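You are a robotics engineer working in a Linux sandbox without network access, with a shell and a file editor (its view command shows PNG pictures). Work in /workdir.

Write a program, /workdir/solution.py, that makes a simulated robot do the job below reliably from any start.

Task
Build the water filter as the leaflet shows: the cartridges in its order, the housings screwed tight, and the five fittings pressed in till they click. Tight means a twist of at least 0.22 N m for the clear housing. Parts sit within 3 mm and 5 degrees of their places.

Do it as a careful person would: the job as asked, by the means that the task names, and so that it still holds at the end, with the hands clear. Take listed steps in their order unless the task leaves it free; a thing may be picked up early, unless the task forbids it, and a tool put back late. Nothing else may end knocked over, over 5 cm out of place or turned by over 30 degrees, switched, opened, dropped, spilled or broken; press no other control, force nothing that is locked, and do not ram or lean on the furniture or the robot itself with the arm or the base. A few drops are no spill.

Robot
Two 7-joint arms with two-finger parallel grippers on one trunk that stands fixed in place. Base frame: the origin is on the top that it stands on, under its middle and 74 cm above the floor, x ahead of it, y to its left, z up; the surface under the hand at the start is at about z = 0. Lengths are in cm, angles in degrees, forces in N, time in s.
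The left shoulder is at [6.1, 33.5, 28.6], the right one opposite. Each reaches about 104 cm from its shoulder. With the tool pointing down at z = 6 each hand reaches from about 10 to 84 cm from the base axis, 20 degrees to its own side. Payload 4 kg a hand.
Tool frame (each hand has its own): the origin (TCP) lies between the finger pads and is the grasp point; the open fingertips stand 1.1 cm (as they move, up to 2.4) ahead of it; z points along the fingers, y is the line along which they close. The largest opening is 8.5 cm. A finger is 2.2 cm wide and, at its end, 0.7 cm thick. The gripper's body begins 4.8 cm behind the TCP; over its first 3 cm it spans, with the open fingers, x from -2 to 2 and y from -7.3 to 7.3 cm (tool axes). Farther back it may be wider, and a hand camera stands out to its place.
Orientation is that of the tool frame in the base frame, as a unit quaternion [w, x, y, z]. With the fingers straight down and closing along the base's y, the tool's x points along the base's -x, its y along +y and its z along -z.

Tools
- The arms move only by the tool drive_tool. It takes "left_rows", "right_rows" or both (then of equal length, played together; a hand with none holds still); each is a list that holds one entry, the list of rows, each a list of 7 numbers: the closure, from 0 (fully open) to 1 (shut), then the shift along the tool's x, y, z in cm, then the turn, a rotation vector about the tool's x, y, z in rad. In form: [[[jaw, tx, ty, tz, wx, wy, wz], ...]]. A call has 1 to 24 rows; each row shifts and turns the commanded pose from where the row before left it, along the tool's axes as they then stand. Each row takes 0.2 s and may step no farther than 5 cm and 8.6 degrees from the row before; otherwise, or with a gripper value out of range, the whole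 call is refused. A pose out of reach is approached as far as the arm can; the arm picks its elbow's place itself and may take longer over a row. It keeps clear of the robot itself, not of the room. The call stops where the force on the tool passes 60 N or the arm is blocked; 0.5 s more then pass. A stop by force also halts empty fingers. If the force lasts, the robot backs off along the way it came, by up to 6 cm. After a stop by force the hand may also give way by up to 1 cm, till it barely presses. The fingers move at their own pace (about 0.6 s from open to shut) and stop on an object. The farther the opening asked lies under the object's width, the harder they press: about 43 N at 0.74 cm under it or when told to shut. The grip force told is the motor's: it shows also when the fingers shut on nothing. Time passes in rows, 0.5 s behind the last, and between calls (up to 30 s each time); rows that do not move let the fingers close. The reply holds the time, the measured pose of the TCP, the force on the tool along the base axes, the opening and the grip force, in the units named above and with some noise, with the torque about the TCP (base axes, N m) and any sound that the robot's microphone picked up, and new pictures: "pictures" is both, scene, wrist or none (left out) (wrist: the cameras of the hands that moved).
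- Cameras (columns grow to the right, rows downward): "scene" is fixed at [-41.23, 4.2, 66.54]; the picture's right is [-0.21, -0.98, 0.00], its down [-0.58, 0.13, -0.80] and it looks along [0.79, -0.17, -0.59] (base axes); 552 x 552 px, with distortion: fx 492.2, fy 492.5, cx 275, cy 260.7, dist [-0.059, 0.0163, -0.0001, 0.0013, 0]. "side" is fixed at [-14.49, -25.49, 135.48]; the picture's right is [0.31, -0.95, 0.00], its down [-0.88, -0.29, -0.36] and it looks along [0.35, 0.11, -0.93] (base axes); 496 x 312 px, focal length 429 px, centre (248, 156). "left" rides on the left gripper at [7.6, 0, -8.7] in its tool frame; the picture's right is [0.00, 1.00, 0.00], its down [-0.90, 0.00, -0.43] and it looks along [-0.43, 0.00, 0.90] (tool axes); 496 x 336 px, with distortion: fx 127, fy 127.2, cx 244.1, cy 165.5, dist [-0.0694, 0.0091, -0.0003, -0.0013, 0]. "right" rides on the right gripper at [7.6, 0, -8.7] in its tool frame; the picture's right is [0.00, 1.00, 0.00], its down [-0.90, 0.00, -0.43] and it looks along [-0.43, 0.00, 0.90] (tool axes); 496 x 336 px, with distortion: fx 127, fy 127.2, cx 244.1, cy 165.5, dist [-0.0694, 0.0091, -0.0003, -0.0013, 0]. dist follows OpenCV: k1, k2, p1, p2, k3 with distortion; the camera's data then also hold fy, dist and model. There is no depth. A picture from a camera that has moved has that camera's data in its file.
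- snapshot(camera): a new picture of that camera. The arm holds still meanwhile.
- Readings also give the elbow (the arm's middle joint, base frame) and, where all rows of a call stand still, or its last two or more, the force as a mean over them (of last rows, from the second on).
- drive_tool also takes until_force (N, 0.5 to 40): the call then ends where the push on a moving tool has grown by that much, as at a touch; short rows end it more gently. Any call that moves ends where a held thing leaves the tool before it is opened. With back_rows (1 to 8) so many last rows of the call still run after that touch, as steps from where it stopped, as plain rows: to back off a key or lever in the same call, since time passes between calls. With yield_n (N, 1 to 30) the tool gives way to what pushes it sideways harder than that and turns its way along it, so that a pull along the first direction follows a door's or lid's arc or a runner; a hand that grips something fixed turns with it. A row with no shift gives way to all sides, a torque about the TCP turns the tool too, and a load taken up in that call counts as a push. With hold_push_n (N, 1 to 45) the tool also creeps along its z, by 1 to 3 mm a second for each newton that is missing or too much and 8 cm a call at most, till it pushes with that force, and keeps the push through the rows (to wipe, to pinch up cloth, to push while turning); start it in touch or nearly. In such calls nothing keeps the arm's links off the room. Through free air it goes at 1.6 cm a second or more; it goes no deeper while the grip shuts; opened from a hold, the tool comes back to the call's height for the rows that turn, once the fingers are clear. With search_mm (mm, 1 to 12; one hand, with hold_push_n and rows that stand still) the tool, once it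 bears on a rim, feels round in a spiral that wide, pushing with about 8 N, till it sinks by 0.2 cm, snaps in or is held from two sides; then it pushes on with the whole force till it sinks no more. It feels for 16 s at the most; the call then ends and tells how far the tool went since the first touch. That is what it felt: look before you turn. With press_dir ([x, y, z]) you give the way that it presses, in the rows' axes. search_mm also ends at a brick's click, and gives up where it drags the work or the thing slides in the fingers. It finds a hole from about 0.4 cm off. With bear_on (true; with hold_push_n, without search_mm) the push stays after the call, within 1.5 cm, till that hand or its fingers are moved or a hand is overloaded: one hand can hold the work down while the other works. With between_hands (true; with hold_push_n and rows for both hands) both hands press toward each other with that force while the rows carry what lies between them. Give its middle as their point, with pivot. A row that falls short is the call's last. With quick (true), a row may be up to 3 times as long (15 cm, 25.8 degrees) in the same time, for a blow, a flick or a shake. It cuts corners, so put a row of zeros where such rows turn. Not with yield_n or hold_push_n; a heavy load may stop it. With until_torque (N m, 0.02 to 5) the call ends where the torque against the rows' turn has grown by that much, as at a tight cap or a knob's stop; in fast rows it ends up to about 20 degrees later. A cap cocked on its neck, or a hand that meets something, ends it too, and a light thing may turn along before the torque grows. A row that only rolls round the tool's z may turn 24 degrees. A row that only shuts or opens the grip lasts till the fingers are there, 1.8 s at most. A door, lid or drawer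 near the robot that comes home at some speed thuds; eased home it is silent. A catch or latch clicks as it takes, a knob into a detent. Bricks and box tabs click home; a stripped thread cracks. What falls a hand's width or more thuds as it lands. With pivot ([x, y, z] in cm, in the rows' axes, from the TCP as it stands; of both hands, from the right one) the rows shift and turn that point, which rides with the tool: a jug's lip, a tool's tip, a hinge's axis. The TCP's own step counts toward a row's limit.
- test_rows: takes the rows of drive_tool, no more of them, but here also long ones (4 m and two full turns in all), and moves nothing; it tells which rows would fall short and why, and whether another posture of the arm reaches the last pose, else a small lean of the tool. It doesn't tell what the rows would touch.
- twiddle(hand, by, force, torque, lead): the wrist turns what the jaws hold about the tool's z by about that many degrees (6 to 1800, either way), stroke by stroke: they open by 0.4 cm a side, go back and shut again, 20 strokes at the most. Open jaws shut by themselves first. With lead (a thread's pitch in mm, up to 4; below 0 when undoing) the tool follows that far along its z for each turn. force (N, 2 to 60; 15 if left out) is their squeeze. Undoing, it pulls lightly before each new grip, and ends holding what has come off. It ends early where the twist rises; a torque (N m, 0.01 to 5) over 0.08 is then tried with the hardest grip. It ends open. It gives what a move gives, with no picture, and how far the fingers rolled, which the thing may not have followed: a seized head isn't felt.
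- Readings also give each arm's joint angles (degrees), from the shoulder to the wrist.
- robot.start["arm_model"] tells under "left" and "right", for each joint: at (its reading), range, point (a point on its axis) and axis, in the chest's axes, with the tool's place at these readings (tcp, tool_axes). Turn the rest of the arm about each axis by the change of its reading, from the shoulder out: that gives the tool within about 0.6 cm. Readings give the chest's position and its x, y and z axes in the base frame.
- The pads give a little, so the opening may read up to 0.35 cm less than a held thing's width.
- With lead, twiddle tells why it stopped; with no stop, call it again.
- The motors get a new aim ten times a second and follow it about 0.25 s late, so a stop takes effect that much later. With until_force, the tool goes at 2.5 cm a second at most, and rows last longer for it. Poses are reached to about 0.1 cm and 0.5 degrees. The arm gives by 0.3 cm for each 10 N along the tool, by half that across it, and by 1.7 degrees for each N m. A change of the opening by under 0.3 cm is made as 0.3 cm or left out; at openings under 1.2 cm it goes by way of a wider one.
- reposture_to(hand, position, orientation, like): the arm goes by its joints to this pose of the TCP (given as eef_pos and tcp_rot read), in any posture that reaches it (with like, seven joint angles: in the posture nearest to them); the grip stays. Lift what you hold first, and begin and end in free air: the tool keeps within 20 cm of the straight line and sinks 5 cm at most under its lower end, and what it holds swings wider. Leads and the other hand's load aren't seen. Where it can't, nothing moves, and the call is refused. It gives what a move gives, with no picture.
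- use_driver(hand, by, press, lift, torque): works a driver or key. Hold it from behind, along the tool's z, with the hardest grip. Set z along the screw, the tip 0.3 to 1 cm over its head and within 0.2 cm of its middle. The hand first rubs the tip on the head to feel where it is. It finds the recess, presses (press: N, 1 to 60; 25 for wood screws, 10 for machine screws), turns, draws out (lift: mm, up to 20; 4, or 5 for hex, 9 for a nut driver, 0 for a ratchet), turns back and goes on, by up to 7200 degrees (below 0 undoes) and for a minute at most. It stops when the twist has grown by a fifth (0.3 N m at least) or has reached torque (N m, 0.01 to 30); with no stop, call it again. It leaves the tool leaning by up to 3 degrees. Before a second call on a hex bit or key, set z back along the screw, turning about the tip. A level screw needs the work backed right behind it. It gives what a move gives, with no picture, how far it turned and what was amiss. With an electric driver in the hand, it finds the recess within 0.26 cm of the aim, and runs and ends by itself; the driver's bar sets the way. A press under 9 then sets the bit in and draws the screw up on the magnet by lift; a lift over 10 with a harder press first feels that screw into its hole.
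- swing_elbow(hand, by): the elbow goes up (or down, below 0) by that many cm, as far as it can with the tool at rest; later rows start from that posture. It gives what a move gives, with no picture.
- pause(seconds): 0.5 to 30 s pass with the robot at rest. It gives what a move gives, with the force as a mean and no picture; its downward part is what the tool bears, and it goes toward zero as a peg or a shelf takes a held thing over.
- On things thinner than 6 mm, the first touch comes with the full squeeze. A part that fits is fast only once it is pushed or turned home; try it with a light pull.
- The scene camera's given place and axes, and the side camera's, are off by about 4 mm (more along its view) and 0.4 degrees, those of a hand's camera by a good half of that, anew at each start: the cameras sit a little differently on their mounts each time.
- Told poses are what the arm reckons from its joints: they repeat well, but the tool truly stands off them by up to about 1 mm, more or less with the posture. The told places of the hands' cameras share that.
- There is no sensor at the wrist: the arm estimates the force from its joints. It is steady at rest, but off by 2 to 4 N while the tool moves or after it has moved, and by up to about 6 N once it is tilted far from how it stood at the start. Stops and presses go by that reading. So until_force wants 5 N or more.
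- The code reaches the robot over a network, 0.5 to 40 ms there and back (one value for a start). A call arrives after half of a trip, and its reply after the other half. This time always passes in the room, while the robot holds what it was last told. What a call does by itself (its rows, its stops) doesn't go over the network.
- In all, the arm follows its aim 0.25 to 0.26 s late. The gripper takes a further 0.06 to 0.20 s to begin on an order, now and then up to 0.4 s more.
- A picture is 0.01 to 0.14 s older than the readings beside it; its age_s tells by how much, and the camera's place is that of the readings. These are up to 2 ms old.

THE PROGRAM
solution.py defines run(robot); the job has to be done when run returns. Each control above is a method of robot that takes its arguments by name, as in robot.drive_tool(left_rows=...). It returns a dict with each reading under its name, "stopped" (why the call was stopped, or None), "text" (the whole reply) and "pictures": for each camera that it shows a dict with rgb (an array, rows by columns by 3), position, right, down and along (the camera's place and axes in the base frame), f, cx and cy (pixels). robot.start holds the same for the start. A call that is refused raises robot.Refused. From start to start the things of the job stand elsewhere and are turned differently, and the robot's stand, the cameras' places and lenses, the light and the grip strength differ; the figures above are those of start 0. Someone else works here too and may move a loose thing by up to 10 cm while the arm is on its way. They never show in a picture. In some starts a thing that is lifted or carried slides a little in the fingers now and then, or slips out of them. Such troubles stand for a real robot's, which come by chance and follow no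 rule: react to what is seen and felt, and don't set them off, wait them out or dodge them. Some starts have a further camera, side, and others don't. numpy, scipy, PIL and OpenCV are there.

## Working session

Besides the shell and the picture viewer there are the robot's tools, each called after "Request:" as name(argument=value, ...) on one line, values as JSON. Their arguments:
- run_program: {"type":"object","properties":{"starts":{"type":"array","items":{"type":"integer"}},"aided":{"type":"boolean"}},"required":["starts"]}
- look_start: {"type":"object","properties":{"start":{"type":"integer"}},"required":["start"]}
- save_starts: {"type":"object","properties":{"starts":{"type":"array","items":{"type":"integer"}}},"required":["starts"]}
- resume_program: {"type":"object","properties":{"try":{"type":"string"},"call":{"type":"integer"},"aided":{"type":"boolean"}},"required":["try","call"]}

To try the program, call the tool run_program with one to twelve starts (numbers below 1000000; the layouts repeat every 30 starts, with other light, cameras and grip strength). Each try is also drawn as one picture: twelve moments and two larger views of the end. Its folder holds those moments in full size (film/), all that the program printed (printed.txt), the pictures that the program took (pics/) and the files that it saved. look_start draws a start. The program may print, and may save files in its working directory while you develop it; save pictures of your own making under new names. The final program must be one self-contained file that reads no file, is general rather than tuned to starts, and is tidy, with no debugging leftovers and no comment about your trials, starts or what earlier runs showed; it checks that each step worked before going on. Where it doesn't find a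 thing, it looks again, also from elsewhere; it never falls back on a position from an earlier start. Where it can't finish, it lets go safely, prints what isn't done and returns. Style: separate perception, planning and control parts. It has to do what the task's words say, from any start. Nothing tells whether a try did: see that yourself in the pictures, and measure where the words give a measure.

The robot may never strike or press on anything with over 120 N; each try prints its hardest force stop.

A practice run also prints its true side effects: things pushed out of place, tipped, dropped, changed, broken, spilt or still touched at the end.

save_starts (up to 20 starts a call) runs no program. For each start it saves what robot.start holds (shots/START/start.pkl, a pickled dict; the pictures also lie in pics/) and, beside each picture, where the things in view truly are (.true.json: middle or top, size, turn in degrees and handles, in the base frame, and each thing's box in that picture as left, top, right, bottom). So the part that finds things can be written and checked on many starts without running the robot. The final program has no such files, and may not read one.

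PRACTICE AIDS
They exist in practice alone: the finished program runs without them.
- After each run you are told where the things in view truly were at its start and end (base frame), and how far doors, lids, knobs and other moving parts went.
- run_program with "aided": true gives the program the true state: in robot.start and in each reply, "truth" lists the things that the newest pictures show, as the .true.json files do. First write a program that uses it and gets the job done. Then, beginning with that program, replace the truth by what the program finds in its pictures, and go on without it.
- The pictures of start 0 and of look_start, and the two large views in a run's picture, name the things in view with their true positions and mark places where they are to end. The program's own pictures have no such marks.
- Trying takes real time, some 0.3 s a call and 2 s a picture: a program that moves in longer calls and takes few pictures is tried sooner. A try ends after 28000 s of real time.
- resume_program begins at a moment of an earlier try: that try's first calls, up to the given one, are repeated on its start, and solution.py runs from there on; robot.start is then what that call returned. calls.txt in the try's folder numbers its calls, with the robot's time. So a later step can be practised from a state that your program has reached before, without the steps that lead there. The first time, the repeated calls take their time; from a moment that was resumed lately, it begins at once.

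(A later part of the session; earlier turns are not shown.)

```bash
cd /workdir/dev; cat src/f_world.py src/g_rig.py src/i_scout.py
```

```text
# ======================================================================================
# Planning: the things on the bench
# ======================================================================================

SURE = 0.22


@dataclass(eq=False)
class Thing:
    kind: str
    at: np.ndarray
    built: bool = False

    @property
    def shape(self):
        return SHAPES[self.kind]

    @property
    def centre(self):
        return apply(self.at, self.shape.middle)

    def solid(self, margin=0.0):
        return Drums(BULKS[self.kind], self.at, margin)


@dataclass(eq=False)
class Seat:
    """A place on the manifold, the kind of part that belongs there, and the part once it is in."""
    kind: str
    place: tuple
    name: str
    thing: Thing = None
    done: bool = False


def seats_in_order(cartridges):
    """The leaflet's steps, for its order of the cartridges."""
    layers = (["seal"] * 3, ["tube"] * 3, cartridges, ["collar"] * 3, ["housing"] * 3)
    names = {name: f"{name} cartridge" for name in CARTRIDGES}
    seats = [Seat(kind, SOCKETS[i], f"the {names.get(kind, kind)} of socket {i + 1}")
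             for layer in layers for i, kind in enumerate(layer)]
    return seats + [Seat(kind, PORTS[kind], f"the {kind}") for kind in ("plug", "gauge", "connector", "tap", "knob")]


class World:
    """Where everything is, as far as the pictures have shown."""

    def __init__(self, manifold):
        self.manifold = self.room = manifold
        self.leaflet, self.racks, self.things, self.surveyed = manifold @ LEAFLET_USUAL, {}, [], False

    def loose(self, kind=None):
        return [thing for thing in self.things if not thing.built and kind in (None, thing.kind)]

    def missing(self, kind):
        return KIT[kind] - sum(thing.kind == kind for thing in self.things)

    def pose_of(self, seat, height):
        return self.manifold @ pose((*seat.place, height))

    def assembly(self):
        """The manifold with the parts built onto it, as one shape."""
        back = inverse(self.manifold)
        return Shape(sum((placed(thing.shape.drums, back @ thing.at) for thing in self.things
                          if thing.built and thing.kind != "seal"), MANIFOLD.drums))

    def move_manifold(self, at):
        for thing in self.things:
            if thing.built:
                thing.at = at @ inverse(self.manifold) @ thing.at
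        self.manifold = at

    def walls(self):
        return [Block(self.room, (-200, WALL_BACK, -1), (200, 200, 200)),
                Block(self.room, (WALL_RIGHT, -200, -1), (200, 200, 200))]

    def solids(self, without=()):
        half = LEAFLET_WIDTH / 2
        solids = [*self.walls(),
                  Block(self.leaflet @ LEAFLET_LEAN, (-half, 0, 0), (half, 25, LEAFLET_HEIGHT),
                        0.6 if self.surveyed else 4.5),
                  Balls(MAST_FOOT, 0.3), Balls(MAST_POLE, 1.0),
                  Block(self.manifold, PLATE_LOW, PLATE_HIGH), Drums(MANIFOLD, self.manifold)]
        for name, at in self.racks.items():
            size = RACKS[name] + (0.3, 0.3, 0)
            solids.append(Block(at, size * (-0.5, -0.5, 0), size * (0.5, 0.5, 1) - 0.2 * (name == "seal") * EZ))
            solids += [Drums(PEGS, at)] * (name == "tube")
        return solids + [thing.solid() for thing in self.things if thing not in without]

    def plan_of(self, views, centre=None, radius=None):
        """The pictures laid flat over the whole bench or round a point."""
        if centre is not None:
            return Plan(views, centre[:2] - radius - 8, centre[:2] + radius + 8, 0.3 if radius < 8 else 0.4)
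        corners = apply(self.room, np.c_[np.stack(grid(*zip(BENCH_LOW, BENCH_HIGH)), -1), np.zeros(4)])
        return Plan(views, corners.min(0)[:2], corners.max(0)[:2], 0.5)

    def open_bench(self, plan):
        half = LEAFLET_WIDTH / 2
        return (plan.within(self.room, BENCH_LOW, BENCH_HIGH) & ~plan.within(self.manifold, PLATE_LOW, PLATE_HIGH)
                & ~plan.within(self.leaflet, (-half, 0), (half, 40)))

    def in_reach(self, plan, arms):
        """The cells of the open bench on which a hand could take a part."""
        apart = np.min([norm((plan.points - arm.shoulder)[..., :2]) for arm in arms.values()], 0)
        return self.open_bench(plan) & (apart > 8) & (apart < 72) & (norm(plan.points) > 8) & (plan.points[..., 0] > 0)

    def floors(self, plan, kind, without=(), anywhere=False):
        """The heights at which a part may rest, with the free cells and the ways of resting for each."""
        points = plan.points.reshape(-1, 3)
        free = np.ones(len(points), bool)
        for thing in self.things:
            if thing not in without:
                level = np.c_[points[:, :2], np.full(len(points), thing.centre[2]), np.zeros(len(points))]
                free &= gaps([thing.solid()], level, 1.0, bench=False) > 0.5
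                free &= norm(points[:, :2] - thing.centre[:2]) > (3.2 if thing.kind == "seal" else 0)
        free = free.reshape(plan.points.shape[:2])
        bench, floors = self.open_bench(plan) & free, []
        for name, at in self.racks.items():
            top = plan.within(at, -RACKS[name] / 2, RACKS[name] / 2)
            bench &= ~plan.within(at, -RACKS[name] / 2 + 1, RACKS[name] / 2 - 1)
            if name == kind or anywhere:
                floors.append((float(RACKS[name][2]), top & free, RESTS[kind] if anywhere else [UPRIGHT]))
        if anywhere:
            plate = plan.within(self.manifold, PLATE_LOW, PLATE_HIGH) & free
            for port in PORTS.values():
                plate &= norm(plan.points - apply(self.manifold, (*port, 0))) > 1.5
            floors.append((PLATE_TOP, plate, RESTS[kind]))
        return floors + [(0.0, bench, [UPRIGHT] if kind in STANDING and not anywhere else RESTS[kind])]

    def take_stock(self, plan, anywhere=False):
        """Adds the parts of the kit that the plan shows and that aren't known yet. Gives the doubtful finds."""
        doubtful = []
        for kind in KIT:
            missing = self.missing(kind)
            found = search(kind, plan, self.floors(plan, kind, (), anywhere), missing + 4) if missing else []
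            for score, at in found:
                thing = Thing(kind, at)
                if missing and all(norm(thing.centre - known.centre) > 2.6 and
                                   known.solid().distance(thing.centre[None])[0] > 0 for known in self.things):
                    missing -= 1
                    if score > SURE:
                        self.things.append(thing)
                    else:
                        doubtful.append(thing)
        return doubtful
# ======================================================================================
# Control: the robot
# ======================================================================================

class Trouble(Exception):
    """A step that didn't go as planned."""


class NoWay(Trouble):
    """There is no free path or no room for a hand."""


class Rig:
    """The robot's controls, in terms of poses, and its newest readings."""

    def __init__(self, robot):
        self.robot, self.state = robot, dict(robot.start)
        self.arms = {h: Arm(robot.start["arm_model"][h], np.array(robot.start["chest position"])) for h in HANDS}
        self.asked = {h: FULL_OPENING for h in HANDS}
        self.mounts = {h: np.eye(4) for h in HANDS}
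        self.clicks = 0
        self.bench = np.c_[box_points((0, -50), (56, 50), 2.0), np.zeros(28 * 50)]

    def call(self, control, **arguments):
        try:
            reply = getattr(self.robot, control)(**arguments)
        except self.robot.Refused as refusal:
            raise Trouble(f"{control} was refused: {refusal}")
        self.state.update(reply)
        self.clicks += any(line.startswith("heard") and ("snap" in line or "click" in line)
                           for line in reply.get("text", "").splitlines())
        return reply

    def tool(self, hand):
        w, *xyz = self.state[f"{hand}_tcp_rot"]
        return pose(self.state[f"{hand}_eef_pos"], Rotation.from_quat([*xyz, w]).as_matrix())

    def joints(self, hand):
        return np.radians(self.state[f"{hand}_joint angles"])

    def opening(self, hand):
        return min(self.state[f"{hand}_gripper_width"], FULL_OPENING)

    def force(self, hand):
        return np.array(self.state[f"{hand}_force"])

    def twist(self, hand):
        return self.state[f"{hand}_wrist_torque"][2]

    def body(self, hand):
        return np.concatenate([self.arms[hand].link_balls(self.joints(hand)),
                               moved(self.tool(hand), hand_balls(self.opening(hand)))])

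    def view(self, camera, picture=None, load=None):
        picture = picture or self.call("snapshot", camera=camera)["pictures"][camera]
        blockers = [MAST_FOOT, MAST_POLE]
        for hand in HANDS:
            body = self.body(hand)
            blockers += [self.arms[hand].column, body[:-len(CAMERA_BODY)] if hand == camera else body]
        if load is not None:
            eye = np.r_[picture["position"], 0]
            blockers.append(eye + (load - eye) * (1 + 1.5 * load[:, 3] / norm((load - eye)[:, :3]))[:, None])
        view = View(picture, np.concatenate(blockers), self.bench, camera)
        view.frame = view.told @ self.mounts.get(camera, np.eye(4))
        return view

    def drive(self, hand, poses, opening=None, **options):
        """Plays a chain of poses that begins at the tool's, one row for each step. Gives the last reply."""
        if opening is not None:
            self.asked[hand] = float(np.clip(opening, 0, FULL_OPENING))
        steps = inverse(poses[:-1]) @ poses[1:]
        rows = np.c_[np.full(len(steps), 1 - self.asked[hand] / FULL_OPENING), steps[:, :3, 3],
                     to_rotvec(steps[:, :3, :3])]
        for part in np.array_split(rows, -(-len(rows) // 24)):
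            reply = self.call("drive_tool", **{f"{hand}_rows": [part.tolist()]}, **options)
            if reply["stopped"]:
                break
        return reply

    def line(self, hand, goal, opening=None, step=ROW_STEP, **options):
        return self.drive(hand, resample([self.tool(hand), goal], step), opening, **options)

    def stand(self, hand, rows=1, opening=None, **options):
        return self.drive(hand, np.tile(np.eye(4), (rows + 1, 1, 1)), opening, **options)

    def grip(self, hand, opening):
        self.stand(hand, opening=opening)
        return self.opening(hand)

    def shift(self, hand, by, **options):
        return self.line(hand, shifted(self.tool(hand), by), **options)

    def tip_height(self, hand):
        fingers = moved(self.tool(hand), finger_balls(self.opening(hand)))
        return (fingers[:, 2] - fingers[:, 3]).min()

    def miss(self, hand, goal):
        """How far the tool stands from a pose; a degree counts as a fifth of a cm."""
        return rows_needed(np.array([self.tool(hand), goal]), 1.0, 5 * DEG)[0]
class Scout:
    """Finds and measures things, taking the cameras to where they are needed."""

    SURVEY_SPOTS = ((44, 20), (44, -15), (15, -20), (12, 20), (-14, -20), (-16, 20), (-43, -15), (-43, 20))

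    def __init__(self, rig, pilot, world):
        self.rig, self.pilot, self.world = rig, pilot, world

    def glance(self, target, distance, hands=HANDS, **wishes):
        """One view in a list, or none if no camera gets there."""
        try:
            return [self.pilot.look(target, distance, hands, **wishes)]
        except NoWay:
            return []

    def pair(self, target, distance, hands=HANDS):
        """Views of a point from two sides."""
        views = [self.pilot.look(target, distance, hands)]
        return views + self.glance(target, distance, hands, earlier=[views[0].eye])

    def calibrate_cameras(self):
        """Shows the manifold to each hand's camera from four sides, which tells how that sits on its mount."""
        rig, world, views = self.rig, self.world, []
        spots = box_points(BENCH_LOW, BENCH_HIGH - [0, 20], 2.5)
        rig.bench = apply(world.room, np.c_[spots, np.zeros(len(spots))])
        line = apply(world.manifold, np.linspace((-13, -1, 3.5), (13, -1, 3.5), 14))
        for hand in HANDS:
            target = line[np.abs(norm((line - rig.arms[hand].shoulder)[:, :2]) - 44).argmin()]
            yaws = yaw_and_tilt(rig.tool(hand))[0] + np.copysign(np.arange(4) * np.pi / 2, rig.joints(hand)[6])
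            for yaw in yaws:
                views += self.glance(target, 22, (hand,), yaw=yaw)
        self.track_manifold(views[-2:])
        at = fit(MANIFOLD, world.manifold, views, [1, 1, 0, 0, 0, 0.05], reaches=(6, 4))[0]
        world.manifold = calibrate(MANIFOLD, at, views, rig.mounts)
        return views

    def survey(self, views=()):
        """Looks over the whole bench for the leaflet, the racks and the parts that aren't known."""
        world, views = self.world, list(views)
        for spot in self.SURVEY_SPOTS:
            views += self.glance(apply(world.room, (*spot, 0.0)), 28)
        if not world.surveyed:
            world.leaflet = find_leaflet(views, world.leaflet)
        self.take_stock(views, world.surveyed)
        world.surveyed = True

    def look_around(self, centre, radius=13.0):
        """Takes stock again where something has been moved or has fallen."""
        self.take_stock(self.pair(centre * [1, 1, 0] + 2 * EZ, 24), True, centre, radius)

    def take_stock(self, views, anywhere, centre=None, radius=None):
        """Brings the world up to date from the views. While parts are missing it adds views of doubtful spots."""
        world, visited = self.world, []
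        if world.surveyed:
            self.track_manifold(views)
        plan = world.plan_of(views, centre, radius)
        for name, at in find_racks(plan, world.open_bench(plan)).items():
            if centre is None or norm(at[:2, 3] - centre[:2]) < radius:
                world.racks[name] = at
        for thing in world.loose():
            near = best_views(views, thing.centre, 3)
            if near and near[0].scale(thing.centre) > 3.5 and settle(thing.kind, thing.at, near)[1] < 0.6 * SURE:
                world.things.remove(thing)
        for _ in range(8 if centre is None else 2):
            doubtful = world.take_stock(plan)
            doubtful = world.take_stock(plan, True) if anywhere else doubtful
            if not any(map(world.missing, KIT)):
                break
            coverage = cv2.blur(plan.coverage(), (7, 7))
            poor = plan.peaks(np.where(world.in_reach(plan, self.rig.arms), 1 / (1 + coverage), 0), 9, 12, 0)
            targets = [thing.centre for thing in doubtful[:3]] + [plan.points[cell].astype(float) for cell in poor]
            for target in targets:
                if all(norm(target - earlier) > 4 for earlier in visited):
                    visited.append(target)
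                    views = views + self.glance(target, 20)
                    break
            plan = world.plan_of(views, centre, radius)

    def read_leaflet(self):
        """The order of the cartridges from the gauge's end."""
        target, readings, eyes = apply(self.world.leaflet @ LEAFLET_LEAN, CARTRIDGE_DRAWINGS[1]), [], []
        for distance in (18, 18, 24, 14):
            for view in self.glance(target, distance, earlier=eyes[-1:]):
                eyes.append(view.eye)
                readings.append(read_cartridges(view, self.world.leaflet))
                if readings[-1][1] > 0.25:
                    return readings[-1][0]
        order, clearness = max(readings, key=lambda reading: reading[1], default=(None, 0))
        if clearness < 0.1:
            raise Trouble("the leaflet can't be read")
        return order

    def track_manifold(self, views):
        """Follows the manifold, which stands loose. Tells how far it has gone."""
        world, shape = self.world, self.world.assembly()
        at, support = fit(shape, world.manifold, views, [0.5, 0.5, 0, 0, 0, 0.02], reaches=(5, 3, 1.5))
        LOG(f"    manifold support {support:.2f} moved {apply(inverse(world.manifold), at[:3, 3])[:2]} {np.degrees(heading((inverse(world.manifold) @ at)[:3, 0])):.2f}")  #DBG
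        if support < 0.18:
            guess = find_manifold(views + [self.rig.view("scene")])[0]
            found, better = fit(shape, guess, views, [1, 1, 0, 0, 0, 0.05], reaches=(7, 4, 3, 1.5))
            at = found if better > 1.5 * support + 0.05 else at if support > 0.1 else world.manifold
        gone = norm(apply(at, shape.a) - apply(world.manifold, shape.a)).max()
        world.move_manifold(at)
        return gone

    def mouth(self, seat, views):
        """The point, at the bench's level, over which a part has to be lowered to meet its seat."""
        world, shape = self.world, FITS[seat.kind].mouth
        at = world.pose_of(seat, 0.0)
        if shape is TUBE_END:
            tube = min((t for t in world.things if t.built and t.kind == "tube"), key=lambda t: norm(t.centre - at[:3, 3]))
            at[:2, 3] = apply(tube.at, (0, 0, TUBE_TOP - PLATE_TOP))[:2]
        if shape is not None:
            found, support = fit(shape, at, views, [0.4, 0.4, 0, 0, 0, 0], reaches=(4, 2.5, 1.5))
            LOG(f"    mouth support {support:.2f} off axis {apply(inverse(world.pose_of(seat, 0.0)), found[:3, 3])[:2]} singles", *[(lambda f: f"{(f[0] - found)[:2, 3]}{f[1]:.2f}")(fit(shape, found, [v], [0.4, 0.4, 0, 0, 0, 0], reaches=(2, 1.5))) for v in views])  #DBG
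            if support < 0.12:
                raise Trouble("its seat can't be made out")
            at = found
        return at[:3, 3]

    def locate(self, thing, views):
        """Measures a part that should be about where it was. If it isn't, it is looked for and the step ends."""
        world, kind = self.world, thing.kind
        plan = world.plan_of(views, thing.centre, 3.0)
        near = norm((plan.points - thing.centre)[..., :2]) < 3.0
        floors = [(z, cells & near, rests) for z, cells, rests in world.floors(plan, kind, [thing])]
        at, score = settle(kind, thing.at, views)
        score, at = max([(1.1 * score, at)] + search(kind, plan, floors, 2), key=lambda find: find[0])
        if len(views) > 1 and abs(np.sin(2 * lean(at))) > 0.1:
            at = fit(thing.shape, at, views, [0.3, 0.3, 0.2, 0.08, 0.08, 0.08], reaches=(3, 2, 1.5))[0]
        newest = settle(kind, at, views[-1:], (1.5,), 0.0)[1]
        LOG(f"    locate {kind} score {score:.2f} newest {newest:.2f} lean {np.degrees(lean(at)):.0f} at {apply(at, thing.shape.middle)} moved {apply(at, thing.shape.middle) - thing.centre}")  #DBG
        if min(score, 1.3 * newest) < SURE:
            world.things.remove(thing)
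            self.look_around(thing.centre)
            raise Trouble("the part is no longer where it was")
        thing.at = facing(kind, at, views)

    def dbg_pose(self, seat, views):  #DBG
        at, s = fit(seat.thing.shape, seat.thing.at, views, [0.1, 0.1, 1, 0.2, 0.2, 0], reaches=(7, 5, 3, 1.5))  #DBG
        LOG(f"    released {(inverse(self.world.pose_of(seat, 0.0)) @ at)[:3, 3]} lean {np.degrees(lean(at)):.0f} support {s:.2f}")  #DBG
```

```bash
cd /workdir/dev; cat src/b_models.py
```

```text
# ======================================================================================
# Models of the things
# ======================================================================================

# Looks: hue (colour minus its mean, over its brightness) and the range of brightness, the bench being 1.
LOOKS = {
    "none": ((0, 0, 0), 0.45, 1.3),
    "red": ((0.9, -0.45, -0.45), 0.3, 2.5),
    "green": ((-0.25, 0.45, -0.2), 0.3, 2.5),
    "blue": ((-0.45, -0.08, 0.53), 0.3, 2.5),
    "sky": ((-0.4, 0.02, 0.38), 0.3, 2.5),
    "orange": ((0.55, 0.02, -0.57), 0.3, 2.5),
    "wood": ((0.38, 0.0, -0.38), 0.3, 2.5),
    "white": ((0, 0, 0), 1.35, 3.0),
    "pale": ((0, 0, 0), 0.6, 3.0),
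    "grey": ((0, 0, 0), 0.95, 1.7),
    "dim": ((0, 0, 0), 0.3, 0.95),
    "soot": ((0, 0, 0), 0.3, 0.85),
    "black": ((0, 0, 0), 0.0, 0.55),
    "chrome": ((0, 0, 0), 0.0, 3.0),
    "steel": ((0, 0, 0), 0.9, 3.0),
}
LOOK = {name: i for i, name in enumerate(LOOKS)}
HUE = np.array([look[0] for look in LOOKS.values()], float)
BRIGHTNESS = np.array([look[1:] for look in LOOKS.values()])


@dataclass
class Drum:
    """A cylinder from a to b, perhaps bored, with the looks of its side, its ends and its bore."""
    a: np.ndarray
    b: np.ndarray
    radius: float
    side: str
    ends: str = None
    bore: float = 0.0
    inside: str = None


def drum(z0, z1, radius, *looks, at=(0, 0), **more):
    return Drum(np.r_[at, z0], np.r_[at, z1], radius, *looks, **more)


def pipe(points, radius, look):
    points = np.asarray(points, float)
    slack = 0.04 * unit(points[1:] - points[:-1])
    return [Drum(a - s, b + s, radius, look) for a, b, s in zip(points[:-1], points[1:], slack)]


def placed(drums, at):
    return [replace(d, a=apply(at, d.a), b=apply(at, d.b)) for d in drums]


class Shape:
    """A body made of drums. It tells what a ray sees and where its edges lie."""

    def __init__(self, drums):
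        self.drums = drums
        self.a = np.array([d.a for d in drums], float)
        span = np.array([d.b for d in drums]) - self.a
        self.length, self.axis = norm(span), unit(span)
        self.radius = np.array([d.radius for d in drums])
        self.bore = np.array([d.bore for d in drums])
        self.looks = np.array([[LOOK[n or d.side] for n in (d.side, d.inside, d.ends, d.ends)] for d in drums])
        across = unit(np.cross(self.axis, np.where(np.abs(self.axis[:, 1:2]) < 0.9, EY, EZ)))
        self.frames = np.stack([across, np.cross(self.axis, across), self.axis], -1)
        self.hull = np.concatenate([self._rim(i, z, self.radius[i], 16)[0]
                                    for i in range(len(drums)) for z in (0, self.length[i])])
        self.middle = (self.hull.min(0) + self.hull.max(0)) / 2

    def _rim(self, i, z, radius, count):
        angle = (np.arange(count) + 0.5) * 2 * np.pi / count
        axes = self.frames[i].T
        return self.a[i] + (radius * direction(angle) + z * EZ) @ axes, direction(angle + np.pi / 2) @ axes

    def balls(self):
        """Balls along the drums' axes that roughly fill the shape: rows of x, y, z and radius."""
        counts = np.maximum(np.round(self.length / self.radius), 1).astype(int)
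        return np.array([[*(d.a + (k + 0.5) / n * (d.b - d.a)), d.radius]
                         for d, n in zip(self.drums, counts) for k in range(n)])

    def girth(self, z):
        """The radius round the shape's own z axis at these heights."""
        central = (norm(self.a[:, :2]) < 0.01) & (self.axis[:, 2] > 0.99)
        along = z[..., None] - self.a[:, 2]
        return (self.radius * (central & (along > 0) & (along < self.length))).max(-1)

    def cast(self, eye, rays):
        """The look and the distance of the first surface that each ray meets."""
        o = np.einsum("mi,mij->mj", eye - self.a, self.frames)
        d = np.einsum("ni,mij->nmj", rays, self.frames)
        a, b = dot(d[..., :2], d[..., :2]) + 1e-12, dot(d[..., :2], o[:, :2])
        hits = []
        for radius, sign in ((self.radius - 0.01, -1), (self.bore + 0.01, 1)):
            root = b * b - a * (dot(o[:, :2], o[:, :2]) - radius ** 2)
            t = (-b + sign * np.sqrt(np.abs(root))) / a
            z = o[:, 2] + t * d[..., 2]
            hits.append(np.where((root > 0) & (radius > 0.02) & (z > 0) & (z < self.length), t, np.inf))
        for z in (0.0, self.length):
            t = (z - o[:, 2]) / np.where(np.abs(d[..., 2]) < 1e-9, 1e-9, d[..., 2])
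            r = norm(o[:, :2] + t[..., None] * d[..., :2])
            hits.append(np.where((r >= self.bore) & (r < self.radius), t, np.inf))
        hits = np.stack(hits, -1).reshape(len(rays), self.looks.size)
        hits[hits < 0] = np.inf
        first = hits.argmin(1)
        distance = hits[np.arange(len(rays)), first]
        return np.where(np.isfinite(distance), self.looks.ravel()[first], 0), distance

    def edges(self, eye, spacing):
        """Points on the edges seen from the eye, their normals, and the looks behind and ahead of them."""
        pieces = []
        for i, length in enumerate(self.length):
            if length > 0.1 or self.bore[i] == 0:
                for z, radius in zip(*grid((0, length) if length > 0.1 else (length,),
                                           sorted({self.radius[i], self.bore[i]} - {0}))):
                    pieces.append(self._rim(i, z, radius, max(10, int(2 * np.pi * radius / spacing))))
            local = (eye - self.a[i]) @ self.frames[i]
            if norm(local[:2]) > self.radius[i] and length > 0.3:
                count = max(1, int(length / spacing))
                half = np.arccos(self.radius[i] / norm(local[:2]))
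                angle, z = grid(heading(local) + np.array([-half, half]), (np.arange(count) + 0.5) / count)
                points = self.radius[i] * direction(angle) + np.outer(z * length, EZ)
                pieces.append((self.a[i] + points @ self.frames[i].T, np.tile(self.axis[i], (len(z), 1))))
        points, tangents = (np.concatenate(p) for p in zip(*pieces))
        seen = self.cast(eye, unit(points - eye))[1] > norm(points - eye) - 0.12
        points, normals = points[seen], unit(np.cross(tangents, points - eye)[seen])
        behind, ahead = (self.cast(eye, unit(points + side * 0.13 * normals - eye))[0] for side in (-1, 1))
        keep = behind != ahead
        return points[keep], normals[keep], behind[keep], ahead[keep]


def cartridge_shape(side, ends):
    return Shape([drum(0, 7.2, 1.92, side, ends, bore=0.78, inside="black" if ends == "soot" else "dim")])


def tap_shape():
    bend = [(2.2 - 2.2 * np.cos(a), 0, 11.5 + 1.5 * np.sin(a)) for a in np.linspace(0, np.pi, 5)]
    return Shape([drum(0, 1.2, 0.48, "chrome"), drum(1.2, 3.6, 1.1, "chrome")]
                 + pipe([(0, 0, 3.6)] + bend + [(4.4, 0, 10.4)], 0.35, "steel"))


SHAPES = {
    "tube": Shape([drum(0, 8.8, 0.68, "sky", bore=0.42, inside="black")]),
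    "seal": Shape(pipe(2.75 * direction(np.arange(17) * np.pi / 8) + 0.25 * EZ, 0.25, "red")),
    "white": cartridge_shape("pale", "white"),
    "black": cartridge_shape("black", "soot"),
    "orange": cartridge_shape("orange", "orange"),
    "collar": Shape([drum(0, 1.2, 1.52, "dim", "grey", bore=0.74, inside="black")]),
    "housing": Shape([drum(0, 1.2, 2.83, "blue", bore=2.72), drum(9.0, 9.4, 2.83, "blue"),
                      drum(9.4, 11.0, 1.7, "blue")]),
    "plug": Shape([drum(0, 1.2, 0.48, "red"), drum(1.2, 2.6, 0.92, "red")]),
    "gauge": Shape([drum(0, 1.2, 0.5, "orange"), drum(1.2, 1.9, 0.85, "orange"), drum(1.9, 3.55, 1.8, "black"),
                    drum(3.55, 3.6, 1.6, "white")]),
    "connector": Shape([drum(0, 1.2, 0.48, "blue"), drum(1.2, 2.8, 1.08, "blue"), drum(2.8, 4.75, 0.7, "blue")]),
    "knob": Shape([drum(0, 1.2, 0.5, "green"), drum(1.2, 2.0, 0.8, "green"), drum(2.0, 3.0, 1.55, "green")]),
    "tap": tap_shape(),
}

BULKS = {**SHAPES, "housing": Shape([drum(0, 9.4, 2.83, "blue"), drum(9.4, 11.0, 1.7, "blue")])}
KIT = {"housing": 3, "tube": 3, "seal": 3, "orange": 1, "black": 1, "white": 1, "gauge": 1, "knob": 1, "plug": 1,
       "connector": 1, "tap": 1, "collar": 3}

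# The ways in which each part can rest, as its tilt and its roll about its own axis in degrees.
UPRIGHT, LYING, HEAD_DOWN = (0, 0), (90, 0), (180, 0)
RESTS = {
    "tube": [UPRIGHT, LYING], "seal": [UPRIGHT], "collar": [UPRIGHT, LYING],
    "white": [UPRIGHT, LYING], "black": [UPRIGHT, LYING], "orange": [UPRIGHT, LYING],
    "housing": [UPRIGHT, LYING, HEAD_DOWN], "plug": [UPRIGHT, LYING, HEAD_DOWN],
    "gauge": [UPRIGHT, (56, 0), LYING, HEAD_DOWN], "connector": [LYING, UPRIGHT, HEAD_DOWN],
    "knob": [UPRIGHT, (60, 0), LYING, HEAD_DOWN], "tap": [(94.5, 90), (94.5, -90)],
}
CARTRIDGES = ("white", "black", "orange")
STANDING = ("tube", "seal", "collar", *CARTRIDGES)


def rest_pose(kind, rest):
    """The part resting on the bench, with its middle over the origin."""
    shape, rotation = SHAPES[kind], about(EY, rest[0] * DEG) @ about(EZ, rest[1] * DEG)
    middle = rotation @ shape.middle
    return pose((-middle[0], -middle[1], -(shape.hull @ rotation[2]).min() + 0.02 * (rest[0] % 180 > 0)), rotation)


# The manifold's frame: its middle socket, x toward the tap's end, y toward the leaflet.
PLATE_TOP, PORT_TOP, SOCKET_TOP, PIN_TOP = 2.8, 4.2, 4.4, 4.8
SOCKETS = [(-8.8, 0.0), (0.0, 0.0), (8.8, 0.0)]
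PORTS = {"gauge": (-15.8, 1.9), "connector": (-15.8, -3.5), "plug": (4.4, -5.4),
         "tap": (15.8, 1.8), "knob": (15.8, -3.8)}
PORT_LOOKS = {"gauge": "black", "connector": "blue", "plug": "red", "tap": "none", "knob": "green"}
PLATE_LOW, PLATE_HIGH = np.array([-19.0, -7.0, 0.0]), np.array([19.0, 4.6, PLATE_TOP])
CARTRIDGE_TOP, TUBE_TOP = 10.0, 11.6


def port_drums(name, at=(0, 0)):
    return [drum(PLATE_TOP, PORT_TOP, 1.0, PORT_LOOKS[name], at=at, bore=0.52, inside="black")]


def socket_drums(at=(0, 0)):
    return [drum(PLATE_TOP, SOCKET_TOP, 2.4, "none", at=at, bore=2.11, inside="soot"),
            drum(PLATE_TOP, PLATE_TOP + 0.01, 2.11, "soot", at=at),
            drum(PLATE_TOP, PIN_TOP, 0.36, "soot", "white", at=at)]


MANIFOLD = Shape(sum([port_drums(*port) for port in PORTS.items()] + [socket_drums(at) for at in SOCKETS], []))
SOCKET = Shape(socket_drums())
TUBE_END = Shape([drum(CARTRIDGE_TOP, TUBE_TOP, 0.68, "sky", bore=0.42, inside="black")])
SEATED = {"seal": Shape(SHAPES["seal"].drums + [drum(0, SOCKET_TOP - PLATE_TOP, 2.4, "none")]),
          "tube": Shape(SHAPES["tube"].drums + [drum(0, SOCKET_TOP - PLATE_TOP, 2.4, "none", bore=2.11)]),
          **{name: Shape(SHAPES[name].drums + [drum(0, PORT_TOP - 3.0, 1.0, "none", bore=0.52)]) for name in PORTS}}


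@dataclass
class Fitting:
    """How a part goes in: the mouth that it has to meet, and some heights.

    Its foot meets the mouth at entry, may be dropped from drop, is let go at release and ends at home.
    The fingertips stay above fingers.
    """
    mouth: Shape
    entry: float
    drop: float
    release: float
    home: float
    fingers: float


FITS = {
    "seal": Fitting(SOCKET, PIN_TOP, 5.2, SOCKET_TOP + 0.05, PLATE_TOP, SOCKET_TOP),
    "tube": Fitting(SOCKET, PIN_TOP, 4.0, PLATE_TOP, PLATE_TOP, PIN_TOP),
    "collar": Fitting(TUBE_END, TUBE_TOP, 11.0, CARTRIDGE_TOP, CARTRIDGE_TOP, CARTRIDGE_TOP + 0.15),
    "housing": Fitting(None, TUBE_TOP, 4.5, 4.1, 3.3, 12.9),
    **{name: Fitting(TUBE_END, TUBE_TOP, 5.5, PLATE_TOP, PLATE_TOP, PIN_TOP + 0.5) for name in CARTRIDGES},
    **{name: Fitting(Shape(port_drums(name)), PORT_TOP, 3.85, 3.55, 3.0, PORT_TOP + 0.1) for name in PORTS},
}

# Parts that aren't round: how many equal ways they have to face, and the mark that shows how they do
# (its feature, its height, the radii between which it lies and its direction on the part).
FACES = {"gauge": 1, "knob": 5, "tap": 1}
FACE_MARKS = {"gauge": ("needle", 3.6, (0.45, 1.15), -135 * DEG), "knob": ("green", 2.5, (1.25, 1.8), 90 * DEG)}

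# The bench in the manifold's frame. The leaflet's frame lies at the middle of its lower edge.
BENCH_LOW, BENCH_HIGH = np.array([-59.0, -36.0]), np.array([59.0, 45.0])
WALL_BACK, WALL_RIGHT = 45.0, 63.5
RACKS = {"seal": np.array([24.6, 6.2, 1.6]), "spare": np.array([26.0, 5.6, 2.2]), "tube": np.array([15.0, 4.4, 1.2])}
PEGS = Shape([drum(1.2, 3.6, 0.35, "wood", at=(x, 0)) for x in (-5.2, 0, 5.2)])
LEAFLET_WIDTH, LEAFLET_HEIGHT = 42.0, 29.7
LEAFLET_USUAL, LEAFLET_LEAN = pose((-2.5, 25.5, 0)), pose(rotation=about(EX, -30 * DEG))
```

```bash
cd /workdir/dev; cat src/fg_grips.py src/h_pilot.py
```

```text
# ======================================================================================
# Planning: grips and moves
# ======================================================================================

MOST_TILT = 63 * DEG
LIFT, HOVER, SPREAD = 4.5, 2.0, 2.2


@dataclass
class Grips:
    """Tool poses in a part's frame and their costs, by grip and by azimuth round the part.

    For each grip also the width between the pads and the opening with which the fingers come and go.
    """
    tools: np.ndarray
    costs: np.ndarray
    widths: np.ndarray
    openings: np.ndarray

    def __getitem__(self, index):
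        return Grips(*(values[index] for values in vars(self).values()))


@dataclass
class Stance:
    """A pose of a part, the height that fingertips must stay above, and how far it rises to be clear."""
    at: np.ndarray
    floor: float
    rise: float = LIFT
    tilt: float = MOST_TILT
    faces: int = 0


@dataclass
class Move:
    """Ways in which one hand can take a part, best first. Without a stop-over the part goes to its seat."""
    hand: str
    tools: np.ndarray
    costs: np.ndarray
    widths: np.ndarray
    openings: np.ndarray
    stopover: Stance = None


def all_round(tips, pitches, costs, widths, openings, count=24):
    """Grips from the places of the fingertips and the tool's pitch against the part's axis."""
    rotation = about(EY, pitches) @ DOWN
    tools = pose(tips - tip_reach(widths)[:, None] * rotation[..., 2], rotation)
    tools = spun(np.arange(count) * 2 * np.pi / count) @ tools[:, None]
    return Grips(tools, np.tile(costs[:, None], count), widths, openings)


def on_edge(point, pitches):
    """Places of the fingertips' middle that put their lowest edge on a point."""
    return point + (PAD_HALF_WIDTH * np.sign(pitches))[:, None] * (about(EY, pitches) @ DOWN)[..., 0]


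def fitting_round(kind, grips):
    """The grips, without those in which the hand would meet the part anywhere but with its pads."""
    part = [Drums(BULKS[kind], np.eye(4))]
    count = None if kind == "tap" else 1
    for width in np.unique(grips.widths):
        body = np.concatenate([finger_balls(width + 0.6)]
                              + [hand_balls(width + SPREAD) + [0, 0, -back, 0.15] for back in (0, 3)])
        alike = np.flatnonzero(grips.widths == width)
        for batch in np.array_split(alike, len(alike) // 40 + 1):
            room = gaps(part, moved(grips.tools[batch, :count], body), 0.1, False).min(-1)
            grips.costs[batch] += np.where(room > 0, 0, np.inf)
    return grips[np.isfinite(grips.costs).any(1)]


@lru_cache(None)
def grips_of(kind):
    """All grips across a part's axis in which a stretch of one of its drums lies well on the pads."""
    if kind == "seal":
        pitches = np.arange(-3, 4) * 12 * DEG
        tips = on_edge(np.array([0, 2.64, 0.04]), pitches) - np.outer(np.sign(pitches), 0.5 * DOWN[0])
        return all_round(tips, pitches, 8 * np.abs(pitches), np.full(7, 0.65), np.full(7, SPREAD))
    shape = BULKS[kind]
    top = shape.hull[:, 2].max()
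    pitches, heights, depths = grid(np.arange(-10, 11) * 15 * DEG, np.arange(0.1, top, max(0.12, top / 36)),
                                    (-0.3, -0.15, 0, 0.12, 0.25, 0.45, 0.7, 1.1, 1.8))
    rotation = about(EY, pitches) @ DOWN
    tips = heights[:, None] * EZ + depths[:, None] * rotation[..., 2]
    finger = apply(pose(tips, rotation), balls(np.linspace(-1.2, 1.2, 13), [0], np.arange(-4.1, 0.15, 0.2), 0)[:, :3])
    half = np.sqrt(np.maximum(shape.girth(finger[..., 2]) ** 2 - finger[..., 0] ** 2, 0)).max(1)
    axis = np.arange(0.025, top, 0.05)
    x, _, z = np.moveaxis(apply(inverse(pose(tips, rotation)), np.outer(axis, EZ)), -1, 0)
    bite = np.minimum(PAD_HALF_WIDTH - np.abs(x), np.minimum(-z, z + PAD_LENGTH))
    contact = (bite > 0.05) & (shape.girth(axis) > np.maximum(half[:, None] - 0.01, 0))
    hold, bite = np.clip(0.05 * contact.sum(1), 0.01, 2.4), (bite * contact).max(1)
    lever = np.abs(contact @ axis / np.maximum(contact.sum(1), 1) - top / 2) * np.abs(np.sin(pitches))
    costs = 2.5 / hold + 3 * np.maximum(0.8 - bite, 0) + 0.4 * lever + 0.2 * depths
    widths = 2 * (shape.girth(axis) * contact).max(1)
    good = (hold > 0.45) & (bite > 0.25) & ((kind != "housing") | (widths < 4) | (np.abs(pitches) > 25 * DEG))
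    grips = all_round(tips[good], pitches[good], costs[good], widths[good], widths[good] + SPREAD,
                      10 if kind == "knob" else 24)
    if kind == "knob":
        flat_or_corner = np.outer(grips.widths > 2.5, np.resize([1, -1], 10))
        grips.tools = grips.tools @ pose(0.15 * flat_or_corner[..., None] * EY)
    return fitting_round(kind, grips)


@lru_cache(None)
def presses_of(kind):
    """Tool poses that put the fingertips where a part is pressed: on its top, its ring or its shoulder."""
    height, opening = {"seal": (0.5, 5.15), "tap": (3.6, 1.3)}.get(kind, (SHAPES[kind].hull[:, 2].max(), 0.0))
    pitches = np.array([-55, -45, -35, 35, 45, 55] if kind == "tap" else [-36, -24, -12, 0, 12, 24, 36]) * DEG
    openings = np.full(len(pitches), opening)
    grips = all_round(on_edge(height * EZ, pitches), pitches, 4 * np.abs(pitches), openings, openings)
    if kind == "tap":
        raised = moved(shifted(grips.tools, 0.4 * EZ), hand_balls(opening))
        grips.costs[gaps([Drums(SHAPES[kind], np.eye(4))], raised, 0.5, False).min(-1) < 0.2] = np.inf
    return grips


def way_out(tools, widths):
    """The tool drawn back along its fingers till they are clear of the part."""
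    return tools @ pose(np.multiply.outer(-4.0 - widths / 2, EZ))


def rough_costs(grips, stance):
    """What each grip costs on a part in this stance, as far as its tilt and its fingertips' height tell."""
    tools = stance.at @ grips.tools
    x, y, z, height = np.moveaxis(tools[..., 2, :], -1, 0)
    tilt = np.arccos(np.clip(-z, -1, 1))
    spare = (height + z * tip_reach(grips.widths)[:, None] - PAD_HALF_WIDTH * np.abs(x)
             - (grips.openings[:, None] / 2 + 0.7) * np.abs(y) - stance.floor)
    costs = grips.costs / 2 + 2.5 * tilt ** 2 + 10 * np.abs(y) + 4 * np.maximum(0.25 - spare, 0)
    return np.where((tilt < stance.tilt) & (spare > 0), costs, np.inf)


def stance_costs(arm, solids, grips, stance):
    """What each grip costs an arm on a part in this stance; infinite where the hand can't come, stand and go."""
    costs = rough_costs(grips, stance)
    tools = stance.at @ grips.tools
    stops = np.stack([tools, shifted(tools, stance.rise * EZ), way_out(tools, grips.widths[:, None])], 2)
    own = solids + [Balls(arm.column, 0.5)]
    fingers = len(finger_balls(0))
    for opening in np.unique(grips.openings):
        live = np.isfinite(costs) & (grips.openings == opening)[:, None]
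        body = moved(stops[live], hand_balls(opening))
        near = gaps(own, body[..., :fingers, :], 1.0, False).min((1, 2), initial=1)
        far = gaps(own, body[..., fingers:, :], 2.0).min((1, 2), initial=2)
        costs[live] += np.where((near > 0.05) & (far > 0.5), 2 * (1 - near) + 1.5 * (2 - far), np.inf)
    live = np.isfinite(costs)
    costs[live] += reach_cost(arm, solids, stops[live]).max(1, initial=0)
    return costs


def facing_cost(faces, angle):
    miss = np.abs(wrap(faces * angle)) / max(faces, 1)
    return 5 * (miss > 2 * DEG) + 3 * miss


def shortlist(grips, source, target):
    """For each pitch, width and azimuth the best grip and one elsewhere on the part, each also with less spread."""
    rough = rough_costs(grips, source) + rough_costs(grips, target).min(1, keepdims=True)
    family = np.unique(np.c_[grips.tools[:, 0, :3, 2], grips.widths].round(2), axis=0, return_inverse=True)[1].ravel()
    places, chosen = grips.tools[:, 0, :3, 3], set()
    for kin in (np.flatnonzero(family == f) for f in range(family.max() + 1)):
        costs = rough[kin]
        for _ in range(2):
            best = costs.argmin(0)
            chosen |= set(kin[best[np.isfinite(costs.min(0))]])
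            costs = np.where(cdist(places[kin], places[kin[best]]) > 0.8, costs, np.inf)
    grips = grips[np.tile(np.array(sorted(chosen), int), 2)]
    grips.openings[len(chosen):] -= 1.3
    grips.costs[len(chosen):] += 2.5
    return grips


def best_move(arms, solids, grips, source, target):
    """The cheapest way to take a part from one stance to another in one grip, or None."""
    grips, best = shortlist(grips, source, target), None
    count = grips.costs.shape[1]
    turns = facing_cost(target.faces, np.subtract.outer(np.arange(count), np.arange(count)) * 2 * np.pi / count)
    for hand, arm in arms.items():
        near = solids + [Balls(a.column, 0.5) for a in arms.values() if a is not arm]
        costs = stance_costs(arm, near, grips, source)
        live = np.isfinite(costs).any(1)
        costs[live] += (stance_costs(arm, near, grips[live], target)[:, None] + turns).min(2, initial=np.inf)
        g, a = np.unravel_index(np.argsort(costs, None)[:min(20, np.isfinite(costs).sum())], costs.shape)
        if len(g) and (best is None or costs[g[0], a[0]] < best.costs[0]):
            best = Move(hand, grips.tools[g, a], costs[g, a], grips.widths[g], grips.openings[g])
    return best


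def free_spots(world, solids, shoulders, near, size, count):
    """Places on the bench with room round them, at a good distance from these shoulders."""
    cells = box_points(BENCH_LOW + 8, BENCH_HIGH - 8, 2.5)
    points = apply(world.room, np.c_[cells, np.zeros(len(cells))])
    room = np.min([gaps(solids, np.c_[points + z * EZ, np.zeros(len(points))], 16, False) for z in (1, 8)], 0) - size / 2
    costs = 0.7 * np.maximum(9 - room, 0) + 0.02 * norm(points - near) + np.where(room > 2.5, 0, np.inf)
    costs += sum(0.4 * np.maximum(np.abs(norm((points - s)[:, :2]) - 45) - 8, 0) for s in shoulders)
    spots = []
    while len(spots) < count and np.isfinite(costs.min()):
        spots.append(points[costs.argmin()])
        costs[norm(points - spots[-1]) < 9] = np.inf
    return spots


def stopovers(world, solids, shoulders, thing):
    """Stances on the bench that are no farther from upright than the part is now."""
    stands = thing.kind in (*STANDING, "housing")
    rests = [UPRIGHT, LYING] if stands else [RESTS["tap"][0] if thing.kind == "tap" else LYING]
    size = np.ptp(thing.shape.hull, axis=0)
    for rest in rests:
        for spot in free_spots(world, solids, shoulders, thing.centre, size[0] if rest == UPRIGHT else size[2], 4):
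            for yaw in [0] if rest == UPRIGHT else np.arange(4) * np.pi / 2 + heading(thing.at[:3, 2]):
                at = pose(spot + 0.3 * (size[2] < 5 and not stands) * EZ, about(EZ, yaw))
                yield Stance(at @ rest_pose(thing.kind, rest), floor_for(thing.kind, 0.0))


def floor_for(kind, level):
    return level if kind == "seal" else level + 0.1


def stance_of(world, thing):
    """How a part stands now, with the rims and ports that it may be standing among."""
    low = apply(thing.at, thing.shape.hull)[:, 2].min()
    over_plate = Block(world.manifold, PLATE_LOW, PLATE_HIGH + 20 * EZ).distance(thing.centre) < 0
    if over_plate and lean(thing.at) < 20 * DEG:
        fitting = FITS[thing.kind]
        return Stance(thing.at, max(floor_for(thing.kind, low), fitting.fingers), max(LIFT, fitting.entry + HOVER - low))
    return Stance(thing.at, floor_for(thing.kind, low))


def seat_stance(world, seat):
    fitting = FITS[seat.kind]
    return Stance(world.pose_of(seat, fitting.release), fitting.fingers, fitting.entry + HOVER - fitting.release,
                  DEG if seat.kind == "housing" else MOST_TILT, FACES.get(seat.kind, 0))


def plan_move(arms, world, thing, seat, direct_only=False):
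    """A move to the seat, or else to a place on the bench from which the seat can be reached."""
    solids, grips = world.solids(without=[thing]), grips_of(thing.kind)
    source, target = stance_of(world, thing), seat_stance(world, seat)
    direct = best_move(arms, solids, grips, source, target)
    if direct or direct_only:
        return direct
    shoulders = [min((arm.shoulder for arm in arms.values()), key=lambda s: abs(norm((s - point)[:2]) - 42))
                 for point in (thing.centre, target.at[:3, 3])]
    offers = []
    for stopover in stopovers(world, solids + [Balls(arm.column) for arm in arms.values()], shoulders, thing):
        first = best_move(arms, solids, grips, source, stopover)
        if first:
            second = best_move(arms, solids, grips, stopover, target)
            offers.append((first.costs[0] + (second.costs[0] if second else 99), replace(first, stopover=stopover)))
            if sum(cost < 99 for cost, _ in offers) > (0 if lean(stopover.at) < DEG else 3):
                break
    return min(offers, key=lambda offer: offer[0])[1] if offers else None
def other(hand):
    return HANDS[1 - HANDS.index(hand)]


class Pilot:
    """Moves the hands through free room and takes pictures."""

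    def __init__(self, rig, world):
        self.rig, self.world = rig, world
        self.held = {hand: None for hand in HANDS}
        self.in_hand = {hand: np.eye(4) for hand in HANDS}

    def solids(self, hand=None):
        """What a hand has to keep clear of, the other arm's column included but not its links."""
        columns = [Balls(self.rig.arms[h].column, 0.5) for h in HANDS if h != hand]
        unknown = [] if self.world.surveyed or hand is None else [Block(np.eye(4), (-200, -200, 0), (200, 200, 11.5))]
        return self.world.solids(without=self.held.values()) + columns + unknown

    def surroundings(self, hand):
        body = self.rig.body(other(hand))
        links = len(Arm.LINKS)
        return self.solids(hand) + [Balls(body[1:links], 1.5), Balls(body[links:], 1.5)]

    def moving_body(self, hand, opening=None):
        """The hand and its load, in the tool's frame."""
        body = hand_balls(max(self.rig.opening(hand), opening or 0))
        if self.held[hand] is None:
            return body
        skin = apply(self.in_hand[hand], self.held[hand].shape.hull[::2])
        return np.concatenate([body, np.c_[skin, np.zeros(len(skin))]])

    def plan(self, hand, goals, costs, tails=None, opening=None):
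        rig = self.rig
        return find_path(rig.arms[hand], self.surroundings(hand), rig.joints(hand), rig.tool(hand),
                         self.moving_body(hand, opening), goals, costs, tails)

    def follow(self, hand, path, opening=None):
        """Plays a path, in shorter stretches near the walls. Leaves off where the elbow goes another way."""
        arm, poses = self.rig.arms[hand], path.poses
        while len(poses) > 1:
            joints = [self.rig.joints(hand)]
            for target in poses[1:]:
                joints.append(arm.follow(joints[-1], target)[0])
            joints = np.array(joints)
            if poses is not path.poses and (arm.spare(joints).min() < DEG or
                                            link_gap(arm, self.surroundings(hand), joints).min() < 0):
                return
            room = gaps(self.world.walls(), arm.link_balls(joints), 40.0, bench=False).min(1)
            rows = max(3, np.argmin(np.r_[room > 1.5 * np.arange(len(room)) - 3, False]) - 1)
            reply = self.rig.drive(hand, poses[:rows + 1], opening)
            self.dbg = getattr(self, "dbg", []) + [(hand, poses[:rows + 1], joints[:rows + 1], self.rig.joints(hand), self.rig.joints(other(hand)))]  #DBG
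            if reply["stopped"]:
                raise Trouble(f"the {hand} arm was stopped on its way: {reply['stopped']}")
            poses = poses[rows:]

    def go(self, hand, goals, costs, tails=None, opening=None):
        """Takes the hand to the best of the goals and tells which that is."""
        rig, arm = self.rig, self.rig.arms[hand]

        def onward(q, tool):
            return find_path(arm, self.solids(hand), q, tool, self.moving_body(hand, opening), goals, costs, tails)

        wanted = arm.link_balls(arm.solve(goals[:3], np.zeros(len(goals[:3]))))[:, 2:]
        self.make_room(other(hand), np.concatenate([*wanted, *moved(goals[:3], PALM)]), 5.0)
        remedies = [self.clear_way, self.raise_elbow, self.clear_way, self.detour, self.clear_way, self.reposture,
                    self.detour, self.clear_way]
        untried = iter(remedies)
        for _ in range(len(remedies) + 2):
            path = self.plan(hand, goals, costs, tails, opening)
            if path is not None:
                self.follow(hand, path, opening)
                if rig.miss(hand, goals[path.goal]) < 0.8:
                    return path.goal
            elif not any(remedy(hand, goals[0], onward) for remedy in untried):
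                break
        arm.dead_ends.append(arm.wrist(goals))
        raise NoWay(f"the {hand} hand finds no way")

    def clear_way(self, hand, goal, onward):
        """Moves the other arm away from the path that this one would take if it were alone."""
        path = onward(self.rig.joints(hand), self.rig.tool(hand))
        if path is None:
            return False
        swept = self.rig.arms[hand].body(path.joints[::2], FULL_OPENING)
        return self.make_room(other(hand), np.concatenate(swept[:, np.r_[2:len(Arm.LINKS), -18:0]]), 6.0)

    def make_room(self, hand, wanted, enough):
        """Moves an idle arm away from the balls that the other one is going to fill. Tells whether it did."""
        arm, reach = self.rig.arms[hand], 18.0
        claim = [Balls(wanted)]
        now = gaps(claim, self.rig.body(hand)[2:], reach, bench=False).min()
        if now > enough:
            return False
        tools = resting_poses(arm)
        bodies = arm.body(arm.solve(tools, np.zeros(len(tools))), FULL_OPENING)[:, 2:]
        room = gaps(claim, bodies, reach, bench=False).min(1)
        return self.go_best(hand, tools, np.where(room > now + 1, 0.8 * (reach - room), np.inf))

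    def go_best(self, hand, tools, costs):
        """Goes to a good one of these poses, if there is a plain path. Tells whether it did."""
        order, costs = pick_goals(self.rig.arms[hand], self.surroundings(hand), self.rig.tool(hand),
                                  self.moving_body(hand), tools, costs, len(tools))
        for first in range(0, len(order), 20):
            path = self.plan(hand, tools[order[first:first + 20]], costs[first:first + 20])
            if path is not None:
                self.follow(hand, path)
                return True
        return False

    def way_points(self, hand, goal):
        """Free poses from which a goal might be reached, high ones near it first."""
        arm = self.rig.arms[hand]
        height, inward, yaw = grid((17, 26), (0, 9, 18), np.arange(4) * np.pi / 2)
        near = goal[:3, 3] * [1, 1, 0] + np.outer(height, EZ) + np.outer(inward, unit((arm.shoulder - goal[:3, 3]) * [1, 1, 0]))
        tools = np.concatenate([pose(near, tool_rotation(yaw + yaw_and_tilt(goal)[0])), resting_poses(arm)])
        order, _ = pick_goals(arm, self.solids(hand), goal, self.moving_body(hand), tools, np.zeros(len(tools)), 60)
        return tools[order]

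    def detour(self, hand, goal, onward):
        """Goes to a pose from which there is a path to the goal, or else just backs away."""
        rig, arm = self.rig, self.rig.arms[hand]
        for tool in self.way_points(hand, goal)[::4]:
            path = find_path(arm, self.solids(hand), rig.joints(hand), rig.tool(hand), self.moving_body(hand),
                             tool[None], np.zeros(1))
            if path is not None and onward(path.joints[-1], tool) is not None:
                self.clear_way(hand, tool, lambda *_: path)
                if self.go_best(hand, tool[None], np.zeros(1)):
                    return True
        tools = resting_poses(arm)
        return self.go_best(hand, tools, np.where(norm((tools - rig.tool(hand))[:, :3, 3]) > 10, 0, np.inf))

    def raise_elbow(self, hand, *_):
        arm, q = self.rig.arms[hand], self.rig.joints(hand)
        swept = arm.solve(np.tile(self.rig.tool(hand), (8, 1, 1)), np.linspace(arm.swivel(q), 0, 8))
        room = link_gap(arm, self.surroundings(hand), swept)
        rise = np.diff(arm.link_balls(swept[[0, -1]])[:, 5, 2])[0]
        worthwhile = rise > 1.0 and room.min() > min(1.0, room[0] - 0.1)
        if worthwhile:
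            self.rig.call("swing_elbow", hand=hand, by=float(rise))
        return worthwhile

    def reposture(self, hand, goal, onward):
        """Unwinds the arm's joints in free air, into a posture from which there is a path to the goal."""
        rig, arm = self.rig, self.rig.arms[hand]
        tools = np.repeat(self.way_points(hand, goal), 3, 0)
        fresh = arm.solve(tools, np.resize([0, -25 * DEG, 25 * DEG], len(tools)))
        costs = np.abs(fresh - rig.joints(hand)).max(1) + strain(arm, fresh) + 0.02 * np.arange(len(tools))
        solids, body, tries = self.surroundings(hand), self.moving_body(hand), 0
        for i in np.argsort(costs):
            swept = np.linspace(rig.joints(hand), fresh[i], 30)
            room = np.minimum(link_gap(arm, solids, swept), gaps(solids, moved(arm.forward(swept), body)).min(1))
            if room.min() > 2.5 and tries < 15:
                tries += 1
                if onward(arm.follow(fresh[i], tools[i])[0], tools[i]) is not None:
                    x, y, z, w = Rotation.from_matrix(tools[i, :3, :3]).as_quat()
                    rig.call("reposture_to", hand=hand, position=tools[i, :3, 3].tolist(), orientation=[w, x, y, z],
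                             like=np.degrees(fresh[i]).tolist())
                    return True
        return False

    def look(self, target, distance, hands=HANDS, earlier=(), yaw=None, opening=None):
        """Brings a hand's camera to a point and takes a picture."""
        tools, costs = looking_poses(self.solids(), target, distance, earlier, yaw)
        offers = []
        for hand in hands:
            order, each = pick_goals(self.rig.arms[hand], self.solids(hand), self.rig.tool(hand),
                                     self.moving_body(hand, opening), tools, costs)
            if len(order):
                trip = 0.03 * norm(self.rig.tool(hand)[:3, 3] - target)
                offers.append((each.min() + trip, hand, tools[order], each))
        if not offers:
            raise NoWay("no camera can be brought there")
        _, hand, goals, each = min(offers, key=lambda offer: offer[0])
        self.go(hand, goals, each, opening=opening)
        return self.view(hand)

    def view(self, hand):
        thing = self.held[hand]
        load = None if thing is None else moved(self.held_pose(hand), BULKS[thing.kind].balls())
        return self.rig.view(hand, load=load)

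    def held_pose(self, hand):
        return self.rig.tool(hand) @ self.in_hand[hand]
```

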